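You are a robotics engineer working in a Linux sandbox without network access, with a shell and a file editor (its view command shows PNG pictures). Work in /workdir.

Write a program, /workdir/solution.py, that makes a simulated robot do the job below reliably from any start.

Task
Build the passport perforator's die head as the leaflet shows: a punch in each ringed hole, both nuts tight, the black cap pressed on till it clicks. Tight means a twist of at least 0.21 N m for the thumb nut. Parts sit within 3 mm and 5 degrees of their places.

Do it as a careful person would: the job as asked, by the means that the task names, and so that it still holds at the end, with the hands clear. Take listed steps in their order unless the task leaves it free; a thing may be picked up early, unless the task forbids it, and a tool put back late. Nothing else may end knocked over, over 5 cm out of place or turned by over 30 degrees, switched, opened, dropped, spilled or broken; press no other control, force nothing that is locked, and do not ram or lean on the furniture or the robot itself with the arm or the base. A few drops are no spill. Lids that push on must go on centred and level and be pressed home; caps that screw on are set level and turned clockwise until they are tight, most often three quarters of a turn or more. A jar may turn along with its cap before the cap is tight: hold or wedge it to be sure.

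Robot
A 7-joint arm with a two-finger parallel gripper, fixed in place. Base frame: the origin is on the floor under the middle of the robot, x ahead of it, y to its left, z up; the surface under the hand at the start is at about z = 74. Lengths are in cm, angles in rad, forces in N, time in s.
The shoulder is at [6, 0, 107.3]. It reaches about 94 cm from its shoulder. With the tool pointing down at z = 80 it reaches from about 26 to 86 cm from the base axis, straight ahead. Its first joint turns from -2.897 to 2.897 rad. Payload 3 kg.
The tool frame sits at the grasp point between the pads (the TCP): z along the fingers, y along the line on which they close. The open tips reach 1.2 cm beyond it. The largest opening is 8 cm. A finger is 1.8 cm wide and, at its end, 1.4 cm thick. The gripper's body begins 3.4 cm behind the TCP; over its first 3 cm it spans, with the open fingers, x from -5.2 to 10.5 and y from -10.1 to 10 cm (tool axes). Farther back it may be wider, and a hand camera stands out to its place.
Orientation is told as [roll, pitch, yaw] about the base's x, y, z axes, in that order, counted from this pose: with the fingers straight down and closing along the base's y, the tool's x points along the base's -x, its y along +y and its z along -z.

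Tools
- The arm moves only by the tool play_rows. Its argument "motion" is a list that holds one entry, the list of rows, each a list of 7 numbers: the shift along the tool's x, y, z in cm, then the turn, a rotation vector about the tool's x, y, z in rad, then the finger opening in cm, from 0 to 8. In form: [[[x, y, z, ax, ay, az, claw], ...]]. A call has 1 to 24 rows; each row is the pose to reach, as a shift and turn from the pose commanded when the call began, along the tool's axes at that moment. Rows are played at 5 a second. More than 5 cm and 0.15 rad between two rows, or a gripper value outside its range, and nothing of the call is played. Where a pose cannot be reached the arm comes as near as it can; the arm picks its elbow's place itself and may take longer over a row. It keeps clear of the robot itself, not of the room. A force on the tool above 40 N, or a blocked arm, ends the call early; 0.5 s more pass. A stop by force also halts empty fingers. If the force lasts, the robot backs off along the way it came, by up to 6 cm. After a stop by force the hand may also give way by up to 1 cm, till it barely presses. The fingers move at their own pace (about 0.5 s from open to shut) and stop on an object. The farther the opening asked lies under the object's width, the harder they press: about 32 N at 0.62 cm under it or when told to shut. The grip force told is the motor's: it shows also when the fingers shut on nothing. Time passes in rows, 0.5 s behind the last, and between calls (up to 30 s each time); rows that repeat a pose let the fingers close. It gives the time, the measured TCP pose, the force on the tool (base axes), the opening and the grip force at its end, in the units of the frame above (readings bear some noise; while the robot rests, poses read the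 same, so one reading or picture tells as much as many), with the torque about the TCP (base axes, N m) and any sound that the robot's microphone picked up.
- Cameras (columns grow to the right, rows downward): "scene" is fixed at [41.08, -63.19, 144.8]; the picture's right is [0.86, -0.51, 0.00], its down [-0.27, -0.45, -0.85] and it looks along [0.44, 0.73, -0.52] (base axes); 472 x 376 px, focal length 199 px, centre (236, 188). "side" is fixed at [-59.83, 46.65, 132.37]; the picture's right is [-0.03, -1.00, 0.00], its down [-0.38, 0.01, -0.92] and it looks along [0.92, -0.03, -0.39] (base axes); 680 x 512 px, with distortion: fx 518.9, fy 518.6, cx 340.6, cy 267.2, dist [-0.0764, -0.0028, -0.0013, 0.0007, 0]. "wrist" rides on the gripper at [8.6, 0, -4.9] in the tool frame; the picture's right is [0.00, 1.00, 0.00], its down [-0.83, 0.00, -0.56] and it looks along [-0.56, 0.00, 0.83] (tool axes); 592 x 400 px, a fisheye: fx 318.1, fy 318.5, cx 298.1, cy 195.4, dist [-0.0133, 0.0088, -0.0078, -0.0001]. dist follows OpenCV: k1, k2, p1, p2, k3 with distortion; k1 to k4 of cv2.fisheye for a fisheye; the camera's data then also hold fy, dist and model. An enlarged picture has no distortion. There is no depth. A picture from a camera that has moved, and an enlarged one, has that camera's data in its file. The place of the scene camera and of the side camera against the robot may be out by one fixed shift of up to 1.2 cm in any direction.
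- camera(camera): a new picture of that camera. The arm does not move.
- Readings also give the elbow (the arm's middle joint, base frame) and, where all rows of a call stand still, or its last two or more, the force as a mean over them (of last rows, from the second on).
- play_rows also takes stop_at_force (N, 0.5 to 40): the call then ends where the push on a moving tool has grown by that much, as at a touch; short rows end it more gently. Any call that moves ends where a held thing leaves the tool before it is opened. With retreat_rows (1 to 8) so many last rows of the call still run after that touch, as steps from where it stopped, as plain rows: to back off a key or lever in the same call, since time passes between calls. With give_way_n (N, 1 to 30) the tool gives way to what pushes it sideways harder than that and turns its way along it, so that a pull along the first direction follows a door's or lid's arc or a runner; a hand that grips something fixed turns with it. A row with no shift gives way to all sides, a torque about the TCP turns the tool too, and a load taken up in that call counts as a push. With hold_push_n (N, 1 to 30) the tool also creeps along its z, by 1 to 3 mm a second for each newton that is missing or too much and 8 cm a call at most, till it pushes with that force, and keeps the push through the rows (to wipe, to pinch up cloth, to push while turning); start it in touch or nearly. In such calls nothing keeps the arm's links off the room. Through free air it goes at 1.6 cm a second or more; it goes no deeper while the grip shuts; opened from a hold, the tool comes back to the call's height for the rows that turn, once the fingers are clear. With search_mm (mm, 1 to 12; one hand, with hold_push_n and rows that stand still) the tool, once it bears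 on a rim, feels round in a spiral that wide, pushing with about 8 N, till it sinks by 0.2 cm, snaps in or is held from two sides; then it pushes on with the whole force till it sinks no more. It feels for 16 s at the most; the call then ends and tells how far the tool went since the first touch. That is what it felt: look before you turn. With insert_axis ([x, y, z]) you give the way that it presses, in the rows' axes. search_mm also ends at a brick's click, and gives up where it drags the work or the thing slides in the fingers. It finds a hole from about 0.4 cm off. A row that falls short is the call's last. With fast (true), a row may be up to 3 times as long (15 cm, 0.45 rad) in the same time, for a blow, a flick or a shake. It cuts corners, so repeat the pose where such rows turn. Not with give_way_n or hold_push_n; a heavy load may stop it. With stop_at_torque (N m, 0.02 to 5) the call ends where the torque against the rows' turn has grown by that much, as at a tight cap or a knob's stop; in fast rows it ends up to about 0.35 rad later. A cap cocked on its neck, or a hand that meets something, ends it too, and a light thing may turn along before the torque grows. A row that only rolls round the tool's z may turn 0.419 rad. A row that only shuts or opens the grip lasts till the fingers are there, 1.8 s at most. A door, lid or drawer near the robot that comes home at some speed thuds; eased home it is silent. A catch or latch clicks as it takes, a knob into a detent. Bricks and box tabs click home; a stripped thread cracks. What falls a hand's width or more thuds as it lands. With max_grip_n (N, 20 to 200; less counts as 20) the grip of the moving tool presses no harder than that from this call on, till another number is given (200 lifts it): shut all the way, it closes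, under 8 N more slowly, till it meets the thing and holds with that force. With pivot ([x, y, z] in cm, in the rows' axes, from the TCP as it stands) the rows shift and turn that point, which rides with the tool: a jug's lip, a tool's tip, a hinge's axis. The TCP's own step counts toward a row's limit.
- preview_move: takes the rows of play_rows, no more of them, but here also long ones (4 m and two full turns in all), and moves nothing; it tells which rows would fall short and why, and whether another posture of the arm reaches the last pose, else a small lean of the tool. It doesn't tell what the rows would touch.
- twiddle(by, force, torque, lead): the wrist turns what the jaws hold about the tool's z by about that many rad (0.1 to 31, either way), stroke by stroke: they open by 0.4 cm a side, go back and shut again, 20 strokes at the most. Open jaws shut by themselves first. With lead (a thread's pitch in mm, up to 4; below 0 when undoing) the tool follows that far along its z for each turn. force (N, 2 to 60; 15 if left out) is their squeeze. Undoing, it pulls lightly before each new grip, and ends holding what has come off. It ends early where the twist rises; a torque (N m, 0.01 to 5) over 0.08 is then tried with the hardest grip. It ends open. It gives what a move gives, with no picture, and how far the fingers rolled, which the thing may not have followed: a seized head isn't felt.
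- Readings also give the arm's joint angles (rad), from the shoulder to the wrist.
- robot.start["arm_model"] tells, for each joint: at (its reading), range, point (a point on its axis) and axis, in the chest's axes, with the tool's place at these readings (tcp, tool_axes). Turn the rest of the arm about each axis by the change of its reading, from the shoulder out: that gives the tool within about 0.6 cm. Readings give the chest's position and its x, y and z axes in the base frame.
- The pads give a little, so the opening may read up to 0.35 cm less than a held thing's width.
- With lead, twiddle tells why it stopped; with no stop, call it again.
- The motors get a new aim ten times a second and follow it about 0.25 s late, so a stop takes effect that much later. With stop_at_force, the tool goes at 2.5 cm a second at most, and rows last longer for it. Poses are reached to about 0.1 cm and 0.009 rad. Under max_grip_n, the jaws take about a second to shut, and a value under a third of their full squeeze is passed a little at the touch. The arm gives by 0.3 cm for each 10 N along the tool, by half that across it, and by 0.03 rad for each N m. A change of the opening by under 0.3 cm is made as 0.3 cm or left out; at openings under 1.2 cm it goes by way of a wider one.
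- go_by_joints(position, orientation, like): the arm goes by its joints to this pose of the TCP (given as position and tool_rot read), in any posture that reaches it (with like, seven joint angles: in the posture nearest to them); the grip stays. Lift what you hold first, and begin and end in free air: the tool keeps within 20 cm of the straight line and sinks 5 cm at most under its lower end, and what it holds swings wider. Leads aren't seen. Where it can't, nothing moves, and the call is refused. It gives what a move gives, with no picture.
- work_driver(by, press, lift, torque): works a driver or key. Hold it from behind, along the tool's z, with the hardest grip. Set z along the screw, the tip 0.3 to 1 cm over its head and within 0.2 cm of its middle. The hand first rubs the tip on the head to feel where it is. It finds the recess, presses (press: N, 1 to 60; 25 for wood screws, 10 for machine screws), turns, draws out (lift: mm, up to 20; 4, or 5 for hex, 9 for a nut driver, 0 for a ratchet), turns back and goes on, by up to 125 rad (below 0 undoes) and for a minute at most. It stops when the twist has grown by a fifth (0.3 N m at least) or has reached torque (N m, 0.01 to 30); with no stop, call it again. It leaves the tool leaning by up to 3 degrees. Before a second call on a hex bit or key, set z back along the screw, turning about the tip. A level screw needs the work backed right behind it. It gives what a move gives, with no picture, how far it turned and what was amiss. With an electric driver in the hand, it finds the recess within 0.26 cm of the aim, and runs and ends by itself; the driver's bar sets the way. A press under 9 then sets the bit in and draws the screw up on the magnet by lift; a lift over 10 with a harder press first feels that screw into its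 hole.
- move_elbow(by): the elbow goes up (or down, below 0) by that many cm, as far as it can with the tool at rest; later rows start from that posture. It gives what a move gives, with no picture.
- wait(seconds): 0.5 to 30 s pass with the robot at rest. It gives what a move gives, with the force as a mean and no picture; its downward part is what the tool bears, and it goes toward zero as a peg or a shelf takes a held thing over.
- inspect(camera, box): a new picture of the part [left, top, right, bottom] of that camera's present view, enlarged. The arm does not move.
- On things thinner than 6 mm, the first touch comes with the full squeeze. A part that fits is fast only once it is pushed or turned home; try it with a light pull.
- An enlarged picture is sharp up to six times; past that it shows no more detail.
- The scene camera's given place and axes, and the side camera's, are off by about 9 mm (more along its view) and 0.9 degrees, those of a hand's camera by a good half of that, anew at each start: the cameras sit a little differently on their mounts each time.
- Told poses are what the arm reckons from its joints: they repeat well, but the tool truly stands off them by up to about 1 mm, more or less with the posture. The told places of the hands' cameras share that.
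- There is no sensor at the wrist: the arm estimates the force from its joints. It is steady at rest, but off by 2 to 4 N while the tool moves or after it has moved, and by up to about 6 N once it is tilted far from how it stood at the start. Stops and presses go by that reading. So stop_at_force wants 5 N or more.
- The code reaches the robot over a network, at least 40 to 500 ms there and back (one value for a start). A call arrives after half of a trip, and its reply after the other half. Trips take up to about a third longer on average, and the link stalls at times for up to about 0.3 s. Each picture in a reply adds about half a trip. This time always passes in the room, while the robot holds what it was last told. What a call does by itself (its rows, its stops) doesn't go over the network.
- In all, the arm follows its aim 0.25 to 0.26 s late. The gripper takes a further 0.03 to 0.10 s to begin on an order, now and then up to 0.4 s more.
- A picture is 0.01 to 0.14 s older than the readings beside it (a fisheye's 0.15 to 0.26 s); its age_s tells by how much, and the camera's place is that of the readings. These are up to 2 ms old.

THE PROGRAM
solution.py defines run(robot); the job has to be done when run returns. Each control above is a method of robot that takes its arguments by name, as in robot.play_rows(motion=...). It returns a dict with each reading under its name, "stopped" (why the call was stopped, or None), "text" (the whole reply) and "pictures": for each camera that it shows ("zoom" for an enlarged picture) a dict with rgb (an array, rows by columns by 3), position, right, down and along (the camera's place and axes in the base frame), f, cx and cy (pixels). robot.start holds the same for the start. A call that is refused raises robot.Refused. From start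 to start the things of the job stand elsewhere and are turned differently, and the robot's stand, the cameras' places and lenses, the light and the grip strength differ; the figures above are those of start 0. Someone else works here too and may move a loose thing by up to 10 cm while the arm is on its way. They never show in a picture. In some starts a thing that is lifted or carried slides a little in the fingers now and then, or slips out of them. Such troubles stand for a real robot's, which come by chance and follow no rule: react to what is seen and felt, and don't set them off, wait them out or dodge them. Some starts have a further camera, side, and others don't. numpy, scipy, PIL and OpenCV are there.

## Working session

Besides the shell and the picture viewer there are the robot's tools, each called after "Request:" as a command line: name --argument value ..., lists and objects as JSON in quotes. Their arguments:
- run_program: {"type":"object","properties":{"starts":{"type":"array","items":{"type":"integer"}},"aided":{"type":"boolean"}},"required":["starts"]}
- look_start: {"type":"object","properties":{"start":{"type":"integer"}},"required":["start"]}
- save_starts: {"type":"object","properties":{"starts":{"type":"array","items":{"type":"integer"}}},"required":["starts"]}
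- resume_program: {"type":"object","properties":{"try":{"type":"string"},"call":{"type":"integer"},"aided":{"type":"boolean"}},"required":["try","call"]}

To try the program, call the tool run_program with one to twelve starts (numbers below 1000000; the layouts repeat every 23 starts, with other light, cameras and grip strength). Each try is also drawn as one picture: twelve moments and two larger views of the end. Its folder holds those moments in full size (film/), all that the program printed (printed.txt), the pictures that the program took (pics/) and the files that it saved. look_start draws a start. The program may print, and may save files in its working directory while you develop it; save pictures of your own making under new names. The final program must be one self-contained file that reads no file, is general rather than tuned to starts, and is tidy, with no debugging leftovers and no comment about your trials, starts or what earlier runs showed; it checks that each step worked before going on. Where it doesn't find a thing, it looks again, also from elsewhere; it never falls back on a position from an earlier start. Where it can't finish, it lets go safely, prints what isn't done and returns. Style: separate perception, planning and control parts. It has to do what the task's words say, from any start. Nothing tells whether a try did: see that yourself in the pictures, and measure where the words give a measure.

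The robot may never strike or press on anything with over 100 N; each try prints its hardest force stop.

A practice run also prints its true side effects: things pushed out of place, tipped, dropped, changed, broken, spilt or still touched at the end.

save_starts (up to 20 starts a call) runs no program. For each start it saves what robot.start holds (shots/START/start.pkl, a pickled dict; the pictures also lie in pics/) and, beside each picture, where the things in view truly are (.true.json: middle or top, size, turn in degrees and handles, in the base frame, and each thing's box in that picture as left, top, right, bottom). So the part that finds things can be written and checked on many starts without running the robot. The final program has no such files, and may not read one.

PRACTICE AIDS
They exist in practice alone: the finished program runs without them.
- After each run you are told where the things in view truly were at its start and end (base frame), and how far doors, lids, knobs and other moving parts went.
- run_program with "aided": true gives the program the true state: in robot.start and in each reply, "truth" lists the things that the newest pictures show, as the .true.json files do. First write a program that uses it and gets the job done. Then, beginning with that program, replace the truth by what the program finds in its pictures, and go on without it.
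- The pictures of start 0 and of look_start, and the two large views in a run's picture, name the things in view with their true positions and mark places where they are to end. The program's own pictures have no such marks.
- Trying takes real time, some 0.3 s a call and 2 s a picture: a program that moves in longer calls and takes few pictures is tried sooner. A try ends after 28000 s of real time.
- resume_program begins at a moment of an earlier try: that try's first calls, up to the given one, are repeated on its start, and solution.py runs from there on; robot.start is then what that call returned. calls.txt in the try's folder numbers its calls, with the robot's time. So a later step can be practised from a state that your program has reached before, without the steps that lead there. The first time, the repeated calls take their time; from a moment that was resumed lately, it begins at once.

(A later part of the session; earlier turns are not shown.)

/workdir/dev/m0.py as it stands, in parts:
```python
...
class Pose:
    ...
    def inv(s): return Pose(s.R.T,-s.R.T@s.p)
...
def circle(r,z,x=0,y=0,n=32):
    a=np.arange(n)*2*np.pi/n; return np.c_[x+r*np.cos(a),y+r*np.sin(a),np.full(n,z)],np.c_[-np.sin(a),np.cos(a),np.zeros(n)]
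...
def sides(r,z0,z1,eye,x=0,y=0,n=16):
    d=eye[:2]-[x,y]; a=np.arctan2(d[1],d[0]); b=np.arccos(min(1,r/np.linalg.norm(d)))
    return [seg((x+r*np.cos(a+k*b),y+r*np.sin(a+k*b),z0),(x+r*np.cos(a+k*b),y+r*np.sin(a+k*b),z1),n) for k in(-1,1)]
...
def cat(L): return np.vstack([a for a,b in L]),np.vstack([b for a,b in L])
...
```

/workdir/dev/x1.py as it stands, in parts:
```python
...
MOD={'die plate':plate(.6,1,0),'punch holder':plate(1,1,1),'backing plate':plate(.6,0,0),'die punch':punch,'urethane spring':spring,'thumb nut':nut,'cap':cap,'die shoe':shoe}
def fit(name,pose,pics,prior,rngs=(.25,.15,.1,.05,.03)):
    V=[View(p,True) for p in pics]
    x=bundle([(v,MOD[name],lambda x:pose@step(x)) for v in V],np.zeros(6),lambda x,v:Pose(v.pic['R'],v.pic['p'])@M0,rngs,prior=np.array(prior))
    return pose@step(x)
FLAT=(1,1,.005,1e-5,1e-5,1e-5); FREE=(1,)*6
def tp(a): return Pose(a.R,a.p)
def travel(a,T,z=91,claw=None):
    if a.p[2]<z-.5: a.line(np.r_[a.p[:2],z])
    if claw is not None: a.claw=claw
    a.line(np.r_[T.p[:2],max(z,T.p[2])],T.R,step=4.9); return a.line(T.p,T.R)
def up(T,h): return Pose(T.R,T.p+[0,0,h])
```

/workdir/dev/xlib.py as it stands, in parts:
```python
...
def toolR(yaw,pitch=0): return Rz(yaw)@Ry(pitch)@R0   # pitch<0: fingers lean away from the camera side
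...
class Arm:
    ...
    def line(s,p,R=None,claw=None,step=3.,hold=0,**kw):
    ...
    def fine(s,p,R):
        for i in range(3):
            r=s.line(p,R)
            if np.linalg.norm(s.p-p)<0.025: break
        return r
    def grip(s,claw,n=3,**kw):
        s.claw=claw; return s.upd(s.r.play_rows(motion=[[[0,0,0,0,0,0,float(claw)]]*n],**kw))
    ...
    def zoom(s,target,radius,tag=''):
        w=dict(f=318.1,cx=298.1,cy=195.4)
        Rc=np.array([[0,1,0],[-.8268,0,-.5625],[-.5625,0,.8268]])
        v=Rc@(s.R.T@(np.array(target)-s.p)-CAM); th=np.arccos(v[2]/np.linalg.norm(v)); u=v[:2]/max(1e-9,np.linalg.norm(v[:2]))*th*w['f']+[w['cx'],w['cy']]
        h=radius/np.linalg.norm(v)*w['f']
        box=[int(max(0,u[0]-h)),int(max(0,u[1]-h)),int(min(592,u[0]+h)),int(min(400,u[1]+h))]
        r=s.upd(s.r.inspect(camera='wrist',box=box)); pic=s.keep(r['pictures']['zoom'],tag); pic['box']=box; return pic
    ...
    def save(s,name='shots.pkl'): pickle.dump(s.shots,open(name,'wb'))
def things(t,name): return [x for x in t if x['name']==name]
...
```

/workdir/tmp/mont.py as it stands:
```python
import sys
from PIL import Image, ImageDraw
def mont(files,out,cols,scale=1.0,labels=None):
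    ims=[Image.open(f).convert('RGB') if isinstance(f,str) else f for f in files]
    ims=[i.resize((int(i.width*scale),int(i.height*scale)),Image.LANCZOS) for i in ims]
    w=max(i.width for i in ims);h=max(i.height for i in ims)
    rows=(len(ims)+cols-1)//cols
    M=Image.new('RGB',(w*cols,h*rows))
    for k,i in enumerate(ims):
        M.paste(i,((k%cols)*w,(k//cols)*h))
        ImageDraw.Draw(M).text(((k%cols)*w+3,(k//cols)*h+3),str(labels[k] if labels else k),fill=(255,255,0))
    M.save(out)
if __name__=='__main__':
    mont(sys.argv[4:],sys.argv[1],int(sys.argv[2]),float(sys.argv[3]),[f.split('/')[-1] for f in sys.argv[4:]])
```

View /workdir/tmp/a.png

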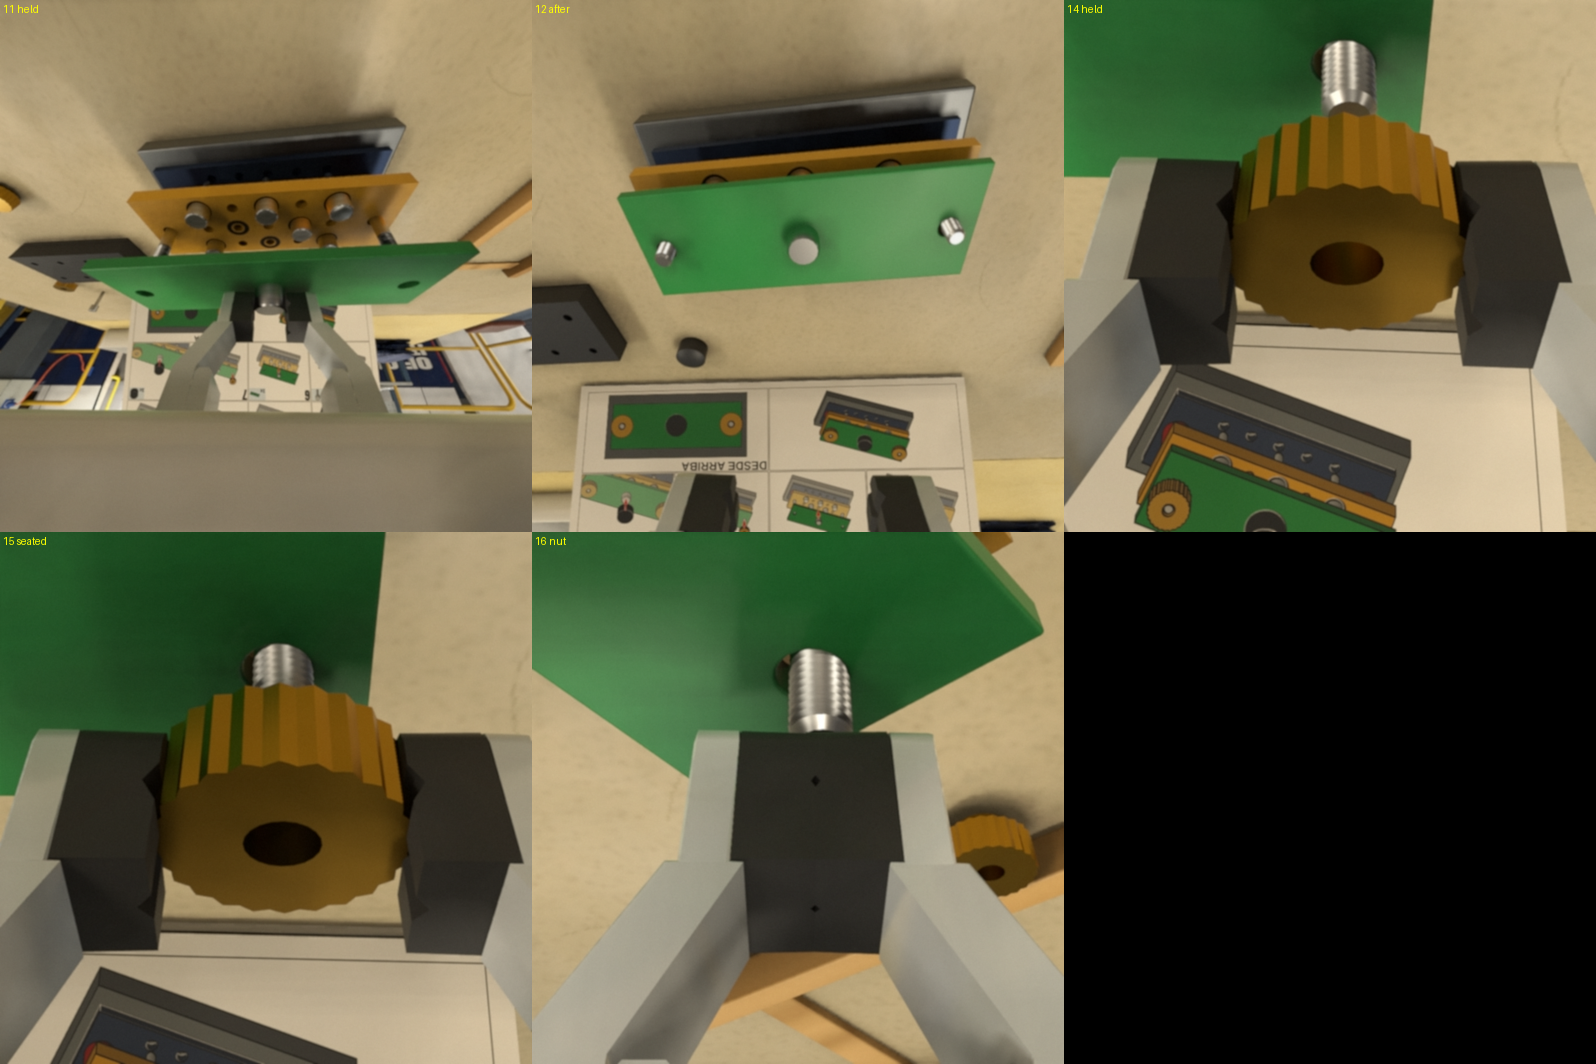

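```bash
cd /workdir; grep -E " 31[01]\.[0-9] s" runs/009_start0/calls.txt; cat > solution.py <<'E'
import sys; sys.path.insert(0,'/workdir/dev')
from x1 import *
def run(robot):
    a=Arm(robot); a.claw=0
    def P(tag,r): print(tag,r['position'],r['tool_rot'],r['ft_force'],r['wrist_torque'],r['finger_gap'],r['finger_force'],r['stopped'],[l for l in r['text'].split('\n') if ':' not in l or l.split(':')[0] in('fingers rolled','strokes','sound')],flush=True)
    def nuts(): print('   nut',[(t['centre'],t['yaw'],t['tilt']) for t in things(a.truth,'thumb nut') if t['centre'][0]<70])
    try:
        n=20; rows=[]
        for k in range(1,n+1):
            r=.18*min(1,k/12)*(k<n); v=a.R.T@[r*np.cos(k*.8),r*np.sin(k*.8),-.15]; rows.append([*map(float,v),0,0,0,0])
        P('wiggle',a.upd(robot.play_rows(motion=[rows])))
        P('down',a.line(a.p-[0,0,.5],step=.2,stop_at_force=8))
        a.grip(3.5,4); a.line(a.p+[0,0,12]); pic=a.zoom([41.6,42.2,81],11,'after'); print(things(a.truth,'backing plate'))
        G=Pose(None,[59.2,23.8,74]); yaw=.4; h=1.65; g=Pose(toolR(yaw),G([0,0,h]))
        travel(a,up(g,5),claw=4.2); G=fit('thumb nut',G,[a.zoom(G([0,0,1.5]),3.5,'nut')],FLAT)
        g=Pose(toolR(yaw),G([0,0,h])); a.line(g.p,g.R); a.fine(g.p,g.R); P('close',a.grip(0,4)); H=tp(a).inv()@G; H.p[1]=0
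        top=np.array([36.53,47.05,83]); t0=Pose(toolR(2.9),top+[0,0,h+1.5]); a.line(a.p+[0,0,14]); a.line([45,40,90],toolR(1.6)); travel(a,t0,z=89)
        MOD['post']=lambda x,e:(*cat([circle(.39,-.15),circle(.3,0)]+sides(.39,-1.4,-.15,e,n=30)),[(0,0,.39,-3,-.15)],[])
        pic=a.zoom(tp(a)([0,0,3]),3,'held'); Q=fit('post',Pose(None,top),[pic],FLAT); H2=tp(a).inv()@fit('thumb nut',tp(a)@H,[pic],(.02,.02,.005,.01,.01,1e-5),(.1,.05,.03)); print('post',Q.p,'in hand',H2.p)
        t0.p=Q.p+[0,0,.4]-t0.R@H2.p; a.fine(t0.p,t0.R); P('at',a.last); print(t0.p)
        P('set',a.line(t0.p-[0,0,1.6],step=.2,stop_at_force=6)); a.zoom(tp(a)([0,0,1.5]),3,'set'); nuts()
        P('turn',a.upd(robot.play_rows(motion=[[[0,0,0,0,0,.3*k,0] for k in range(1,11)]],hold_push_n=5))); nuts()
        P('turn',a.upd(robot.play_rows(motion=[[[0,0,0,0,0,.3*k,0] for k in range(1,8)]],hold_push_n=5))); a.zoom(tp(a)([0,0,1.5]),3,'turned'); nuts()
        for k in range(4):
            r=a.upd(robot.twiddle(by=20,lead=1.25,torque=.3)); P('tw',r); a.zoom(tp(a)([0,0,1.5]),3,'nut'); nuts()
            if r['stopped']: break
    finally: a.save()
E
```

```text
214 311.0 s play_rows
```

Request:
resume_program --try "009_start0" --call 214 --aided true

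```text
start 0: the program ran to its end; ended at 597 s after 34 calls; force stops 0; side effects: none; picture: runs/010_start0/film.png
truly, at the start (base frame, cm): die shoe middle [41.6, 42.2, 78.5], turned 136.0 degrees; die plate middle [33.6, 30.8, 74.3], turned -66.0 degrees; punch holder middle [18.3, 58.4, 75.5], turned 86.0 degrees; backing plate middle [25.2, 81.6, 75.9], turned -8.0 degrees; die punch middle [65.2, 18.5, 75.9], turned 161.0 degrees; die punch middle [49.4, 53.2, 75.9], turned -46.0 degrees; die punch middle [58.1, 48.2, 75.9], turned 131.0 degrees; die punch middle [69.1, 17.6, 75.9], turned 11.0 degrees; die punch middle [49.4, 25.3, 75.9], turned 96.0 degrees; die punch middle [46.3, 18.9, 75.9], turned 146.0 degrees; die punch middle [82.4, 34.1, 75.9], turned 5.0 degrees; die punch middle [57.0, 42.2, 75.9], turned -122.0 degrees; urethane spring middle [28.5, 50.4, 75.2], turned -178.0 degrees; urethane spring middle [53.9, 36.6, 75.2], turned 28.0 degrees; thumb nut middle [80.7, 28.9, 74.7], turned -3.0 degrees; thumb nut middle [59.2, 23.8, 74.7], turned 130.0 degrees
truly, at the end (base frame, cm): die shoe middle [41.2, 42.3, 78.5], turned 137.0 degrees; die plate middle [41.2, 42.4, 76.1], turned 137.0 degrees; punch holder middle [41.3, 42.3, 79.4], turned 136.0 degrees; backing plate middle [41.1, 42.4, 82.4], turned -43.0 degrees; die punch middle [43.0, 38.1, 79.0], turned -96.0 degrees; die punch middle [45.5, 40.7, 79.0], turned -158.0 degrees; die punch middle [39.5, 46.5, 79.0], turned 37.0 degrees; die punch middle [69.1, 17.6, 75.9], turned 11.0 degrees; die punch middle [40.0, 41.0, 79.0], turned 20.0 degrees; die punch middle [39.7, 43.7, 79.0], turned -126.0 degrees; die punch middle [82.4, 34.1, 75.9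], turned 5.0 degrees; die punch middle [37.0, 43.8, 79.0], turned 5.0 degrees; urethane spring middle [36.1, 47.1, 77.6], turned -176.0 degrees; urethane spring middle [46.3, 37.5, 77.6], turned 32.0 degrees; thumb nut middle [80.7, 28.9, 74.7], turned -3.0 degrees; thumb nut middle [36.1, 47.1, 82.0], turned 20.0 degrees
wiggle [41.48, 41.99, 83.33] [0.002, -0.288, 0.705] [1.2, 1.2, -4.6] [0.05, 0.24, -0.08] 1.56 32.2 None []
down [41.53, 42.03, 83.12] [0.002, -0.288, 0.705] [1.9, -0.2, -3.2] [0.14, 0.15, -0.05] 1.56 31.7 stopped in row 3: the force on the tool changed by as much as was asked; the commanded pose now lies on the row's line, as far along as the tool got []
[{'name': 'backing plate', 'centre': [41.7, 42.1, 81.7], 'size': [16.6, 5.6, 1.7], 'yaw': -44.0, 'tilt': 0, 'foot_top_z': [80.9, 82.6]}]
median px [1.18]
close [59.29, 23.86, 75.67] [0.005, 0.003, 0.397] [2.3, 1.1, 0.5] [-0.3, 0.17, -0.08] 2.67 32.2 None []
median px [0.63]
median px [0.81]
post [36.5051 47.0274 83.0004] in hand [ 0.0295 -0.0003  1.6654]
at [36.49, 47.01, 85.12] [-0.002, 0.0, 2.901] [1.9, -0.2, -0.1] [-0.01, 0.24, -0.03] 2.67 32.4 None []
[36.4763 47.0342 85.0658]
set [36.45, 47.08, 83.87] [-0.002, 0.0, 2.901] [1.2, -0.2, -0.6] [-0.01, 0.17, 0.1] 2.67 31.8 stopped in row 8: the force on the tool changed by as much as was asked; the commanded pose now lies on the row's line, as far along as the tool got []
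   nut [([36.6, 47.0, 83.0], -87.0, 0)]
turn [36.6, 47.02, 83.81] [-0.003, -0.008, -0.103] [1.4, -2.0, 3.4] [-0.08, 0.1, -0.03] 2.67 32.1 None []
   nut [([36.6, 47.0, 82.9], 101.0, 0)]
turn [36.12, 47.01, 83.9] [-0.004, -0.002, -1.843] [-8.2, -4.1, 0.4] [-0.07, 0.1, -0.15] 2.67 32.1 None []
   nut [([36.2, 47.2, 82.9], -1.0, 0)]
tw [36.17, 47.22, 83.6] [0.004, -0.005, -1.496] [1.1, 0.2, -0.6] [-0.2, 0.16, -0.16] 4.2 0.1 None ['fingers rolled: 15.359', 'strokes: 6']
   nut [([36.2, 47.2, 82.6], -160.0, 0)]
tw [36.15, 47.19, 83.39] [-0.009, -0.003, -1.334] [0.9, -0.4, -0.6] [-0.07, 0.06, -0.14] 4.2 0.1 None ['fingers rolled: 15.533', 'strokes: 6']
   nut [([36.2, 47.2, 82.2], 29.0, 0)]
tw [36.14, 47.16, 83.1] [-0.002, 0.011, -0.136] [0.9, 1.0, 0.1] [-0.27, 0.21, -0.07] 4.17 0.1 None ['fingers rolled: 11.362', 'strokes: 6']
   nut [([36.2, 47.2, 82.0], 67.0, 0)]
tw [36.14, 47.05, 83.03] [-0.005, 0.0, -1.358] [0.7, -1.3, 1.0] [-0.02, 0.07, -0.05] 4.23 0.0 None ['fingers rolled: 13.788', 'strokes: 5']
   nut [([36.1, 47.1, 82.0], 20.0, 0)]
```

```bash
cd /workdir; tail -14 runs/010_start0/calls.txt | tr '\n' ';'; ls -la --time-style=full-iso runs/010_start0/ runs/009_start0/ | awk '{print $7,$9}' | tr '\n' ' '; cd tmp;  python3 -c "
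from mont import *
import pickle
S=pickle.load(open('../runs/010_start0/shots.pkl','rb'))
def m(idx,out,cols,sc=1): mont([Image.fromarray(S[i]['rgb']) for i in idx],out,cols,sc,[f'{i} {S[i][\"tag\"]}' for i in idx])
m([2,3,5,6,7,8],'a.png',3,.7)
"
```

```text
235 345.1 s play_rows;236 347.6 s play_rows;237 348.0 s inspect;238 351.1 s play_rows;239 353.5 s play_rows;240 353.8 s inspect;241 414.8 s twiddle;242 415.1 s inspect;243 475.6 s twiddle;244 475.9 s inspect;245 536.1 s twiddle;246 536.4 s inspect;247 596.5 s twiddle;248 596.8 s inspect;    20:40:47.239085565 . 20:41:47.455088444 .. 00:00:00.000000000 calls.txt 20:40:47.227085564 film 00:00:00.000000000 film.png 20:40:36.293725613 pics 20:40:35.383565097 printed.txt 20:40:36.311085042 shots.pkl 20:36:50.835894205 solution.py       20:54:14.799124171 . 20:41:47.455088444 .. 00:00:00.000000000 calls.txt 20:54:14.787124171 film 00:00:00.000000000 film.png 20:54:02.231347222 pics 20:54:02.239123571 printed.txt 20:54:02.244164801 shots.pkl 20:41:47.460379990 solution.py 
```

View /workdir/tmp/a.png

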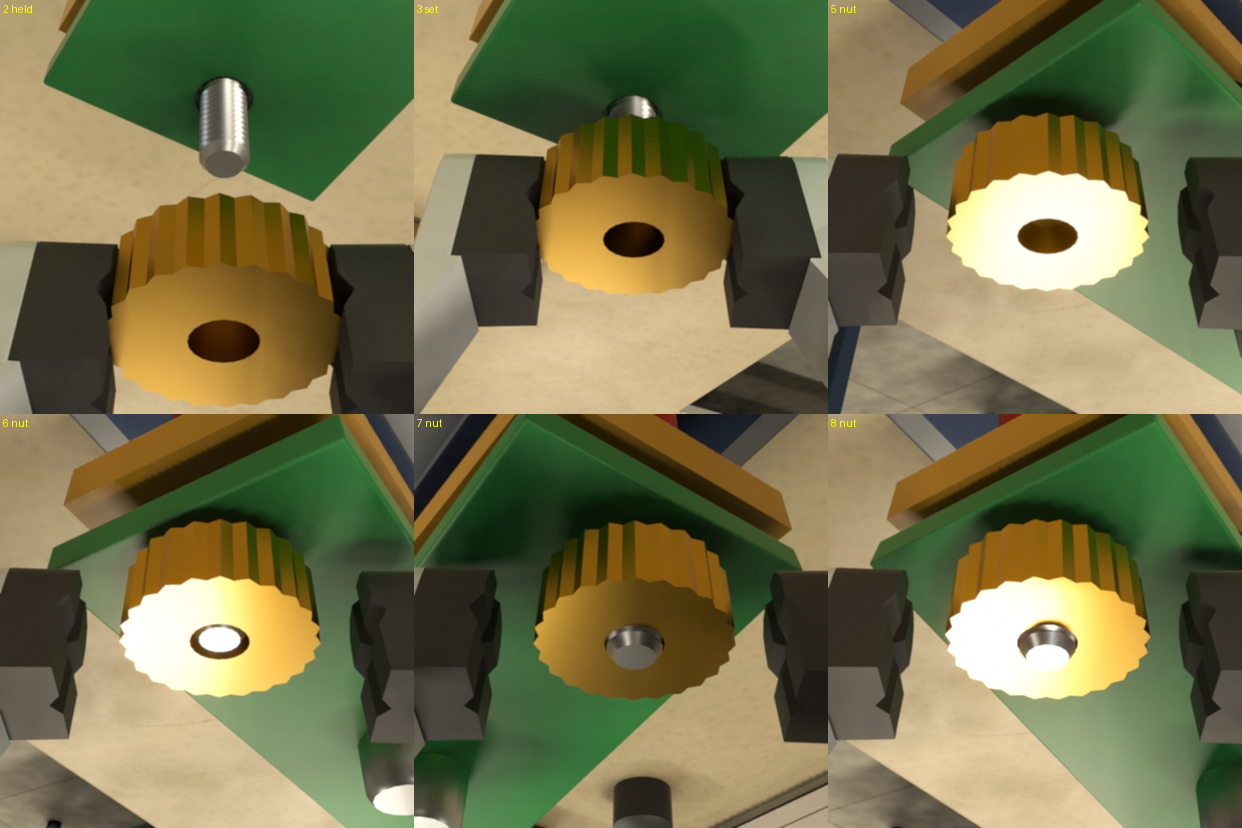

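```bash
cd /workdir && ls -la . dev tmp runs && cat dev/xlib.py
```

```text
.:
total 40
drwxr-xr-x  8 agent agent 4096 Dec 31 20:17 .
drwxr-xr-x 22 root  root  4096 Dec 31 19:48 ..
drwxr-xr-x  3 agent agent 4096 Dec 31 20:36 dev
drwxr-xr-x  2 agent agent 4096 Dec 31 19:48 pics
drwxr-xr-x 10 agent agent 4096 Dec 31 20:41 runs
drwxr-xr-x 32 agent agent 4096 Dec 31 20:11 shots
-rw-r--r--  1 agent agent 2346 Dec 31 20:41 solution.py
drwxr-xr-x  3 agent agent 4096 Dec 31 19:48 start0
drwxr-xr-x  2 agent agent 4096 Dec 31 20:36 tmp

dev:
total 32
drwxr-xr-x 3 agent agent 4096 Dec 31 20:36 .
drwxr-xr-x 8 agent agent 4096 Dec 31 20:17 ..
drwxr-xr-x 2 agent agent 4096 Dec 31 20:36 __pycache__
-rw-r--r-- 1 agent agent 4959 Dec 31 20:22 m0.py
-rw-r--r-- 1 agent agent 1922 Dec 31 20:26 x1.py
-rw-r--r-- 1 agent agent 4709 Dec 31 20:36 xlib.py

runs:
total 40
drwxr-xr-x 10 agent agent 4096 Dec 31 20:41 .
drwxr-xr-x  8 agent agent 4096 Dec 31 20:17 ..
drwxr-xr-x  3 agent agent 4096 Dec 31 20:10 002_start1
drwxr-xr-x  4 agent agent 4096 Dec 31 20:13 004_start0
drwxr-xr-x  4 agent agent 4096 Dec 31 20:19 005_start0
drwxr-xr-x  4 agent agent 4096 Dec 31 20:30 006_start0
drwxr-xr-x  4 agent agent 4096 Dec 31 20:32 007_start0
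drwxr-xr-x  4 agent agent 4096 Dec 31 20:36 008_start0
drwxr-xr-x  4 agent agent 4096 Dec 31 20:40 009_start0
drwxr-xr-x  4 agent agent 4096 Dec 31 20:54 010_start0

tmp:
total 9324
drwxr-xr-x 2 agent agent    4096 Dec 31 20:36 .
drwxr-xr-x 8 agent agent    4096 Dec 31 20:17 ..
-rw-r--r-- 1 agent agent     278 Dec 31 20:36 F.pkl
-rw-r--r-- 1 agent agent     998 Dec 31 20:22 P.pkl
-rw-r--r-- 1 agent agent 1110285 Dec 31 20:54 a.png
-rw-r--r-- 1 agent agent 2290583 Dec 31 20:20 b.png
-rw-r--r-- 1 agent agent  868643 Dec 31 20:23 cap.png
-rw-r--r-- 1 agent agent     875 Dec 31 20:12 lay.py
-rw-r--r-- 1 agent agent     733 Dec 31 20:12 mont.py
-rw-r--r-- 1 agent agent  857857 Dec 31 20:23 nut.png
-rw-r--r-- 1 agent agent  844134 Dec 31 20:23 punch.png
-rw-r--r-- 1 agent agent 2661647 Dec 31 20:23 shoe.png
-rw-r--r-- 1 agent agent  851872 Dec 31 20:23 spring.png
-rw-r--r-- 1 agent agent     572 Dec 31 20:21 t1.py
-rw-r--r-- 1 agent agent    2184 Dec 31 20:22 t2.py
-rw-r--r-- 1 agent agent    1873 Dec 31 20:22 t3.py
-rw-r--r-- 1 agent agent    2354 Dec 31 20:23 t4.py
-rw-r--r-- 1 agent agent     776 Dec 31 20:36 t5.py
import numpy as np, time, pickle, cv2
from scipy.spatial.transform import Rotation as Rot
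from scipy.optimize import least_squares
R0=np.diag([-1.,1,-1])
def rot(rpy): return Rot.from_euler('xyz',rpy).as_matrix()@R0
def rpy(R): return Rot.from_matrix(R@R0).as_euler('xyz')
def Rz(a): return Rot.from_rotvec([0,0,a]).as_matrix()
def Ry(a): return Rot.from_rotvec([0,a,0]).as_matrix()
def toolR(yaw,pitch=0): return Rz(yaw)@Ry(pitch)@R0   # pitch<0: fingers lean away from the camera side
CAM=np.array([8.6,0,-4.9])
class Kin:
    def __init__(s,start):
        m=start['arm_model']; s.at=np.array(m['at']); s.rng=np.array(m['range'])
        s.pt=np.array(m['point'])+start['chest position']; s.ax=np.array(m['axis']); s.ax/=np.linalg.norm(s.ax,axis=1)[:,None]
        s.p=np.array(m['tcp'])+start['chest position']; s.R=Rot.from_matrix(np.array(m['tool_axes']).T).as_matrix()
    def fk(s,q):
        R=np.eye(3); t=np.zeros(3); A=[];P=[]
        Rs=Rot.from_rotvec(s.ax*(q-s.at)[:,None]).as_matrix()
        for i in range(7):
            A.append(R@s.ax[i]); P.append(R@s.pt[i]+t)
            t=t+R@(s.pt[i]-Rs[i]@s.pt[i]); R=R@Rs[i]
        p=R@s.p+t; A=np.array(A);P=np.array(P)
        return p,R@s.R,np.vstack([np.cross(A,p-P).T/30,A.T])
    def ik(s,p,R):
        az=np.arctan2(p[1],p[0]-6); yaw=np.arctan2(-R[0,1],R[1,1])
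        q7=(az-yaw+0.785+np.pi)%(2*np.pi)-np.pi-0.785
        ref=np.array([az,0.4,0,1.7,0,1.0,q7]); q=ref.copy()
        for it in range(80):
            pp,RR,J=s.fk(q); e=np.r_[(p-pp)/30,Rot.from_matrix(R@RR.T).as_rotvec()]
            if np.linalg.norm(e)<1e-4: return q
            W=np.diag([1,1,.1,1,1,1,1]); dq=W@J.T@np.linalg.solve(J@W@J.T+1e-4*np.eye(6),e)
            dq*=min(1,0.3/np.abs(dq).max()); q=np.clip(q+dq,s.rng[:,0],s.rng[:,1]); q[3]=max(q[3],0.47)
        return None
class Arm:
    def __init__(s,robot):
        s.r=robot; s.kin=Kin(robot.start); s.upd(robot.start); s.claw=min(8.,s.gap); s.shots=[]; s.truth=robot.start.get('truth')
    def upd(s,r):
        if 'position' in r:
            s.p=np.array(r['position']); s.R=rot(r['tool_rot']); s.gap=r['finger_gap']; s.last=r; s.q=np.array(r['joint angles'])
        if 'truth' in r: s.truth=r['truth']
        return r
    def joints(s,p,R):
        q=s.kin.ik(np.array(p,float),R)
        kw={} if q is None else dict(like=[float(x) for x in q])
        return s.upd(s.r.go_by_joints(position=[float(x) for x in p],orientation=[float(x) for x in rpy(R)],**kw))
    def line(s,p,R=None,claw=None,step=3.,hold=0,**kw):
        if R is None: R=s.R
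        if claw is not None: s.claw=claw
        d=s.R.T@(np.array(p)-s.p); w=Rot.from_matrix(s.R.T@R).as_rotvec()
        n=max(1,int(np.ceil(max(np.linalg.norm(d)/step,np.linalg.norm(w)/0.14))))
        if n>24-hold:
            f=(23.5-hold)/n; r=s.line(s.p+s.R@d*f,s.R@Rot.from_rotvec(w*f).as_matrix(),step=step,**kw)
            return r if r['stopped'] else s.line(p,R,step=step,hold=hold,**kw)
        rows=[[*map(float,d*k/n),*map(float,w*k/n),float(s.claw)] for k in list(range(1,n+1))+[n]*hold]
        return s.upd(s.r.play_rows(motion=[rows],**kw))
    def fine(s,p,R):
        for i in range(3):
            r=s.line(p,R)
            if np.linalg.norm(s.p-p)<0.025: break
        return r
    def grip(s,claw,n=3,**kw):
        s.claw=claw; return s.upd(s.r.play_rows(motion=[[[0,0,0,0,0,0,float(claw)]]*n],**kw))
    def snap(s,tag=''):
        r=s.upd(s.r.camera(camera='wrist')); return s.keep(r['pictures']['wrist'],tag)
    def keep(s,pic,tag):
        pic=dict(pic); pic.update(tag=tag,p=s.p,R=s.R,gap=s.gap,q=s.q,truth=s.truth); s.shots.append(pic); return pic
    def zoom(s,target,radius,tag=''):
        w=dict(f=318.1,cx=298.1,cy=195.4)
        Rc=np.array([[0,1,0],[-.8268,0,-.5625],[-.5625,0,.8268]])
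        v=Rc@(s.R.T@(np.array(target)-s.p)-CAM); th=np.arccos(v[2]/np.linalg.norm(v)); u=v[:2]/max(1e-9,np.linalg.norm(v[:2]))*th*w['f']+[w['cx'],w['cy']]
        h=radius/np.linalg.norm(v)*w['f']
        box=[int(max(0,u[0]-h)),int(max(0,u[1]-h)),int(min(592,u[0]+h)),int(min(400,u[1]+h))]
        r=s.upd(s.r.inspect(camera='wrist',box=box)); pic=s.keep(r['pictures']['zoom'],tag); pic['box']=box; return pic
    def view(s,target,dist,yaw,elev):
        "camera looks at target along its axis; elev = angle of view from vertical"
        R=toolR(yaw,np.arctan2(.5625,.8268)-elev); along=R@np.array([-.5625,0,.8268])
        return s.joints(np.array(target)-along*dist-R@CAM,R)
    def save(s,name='shots.pkl'): pickle.dump(s.shots,open(name,'wb'))
def things(t,name): return [x for x in t if x['name']==name]
def brief(r):
    return ' | '.join(l for l in r['text'].split('\n') if not l.startswith(('chest','elbow','joint')))
```

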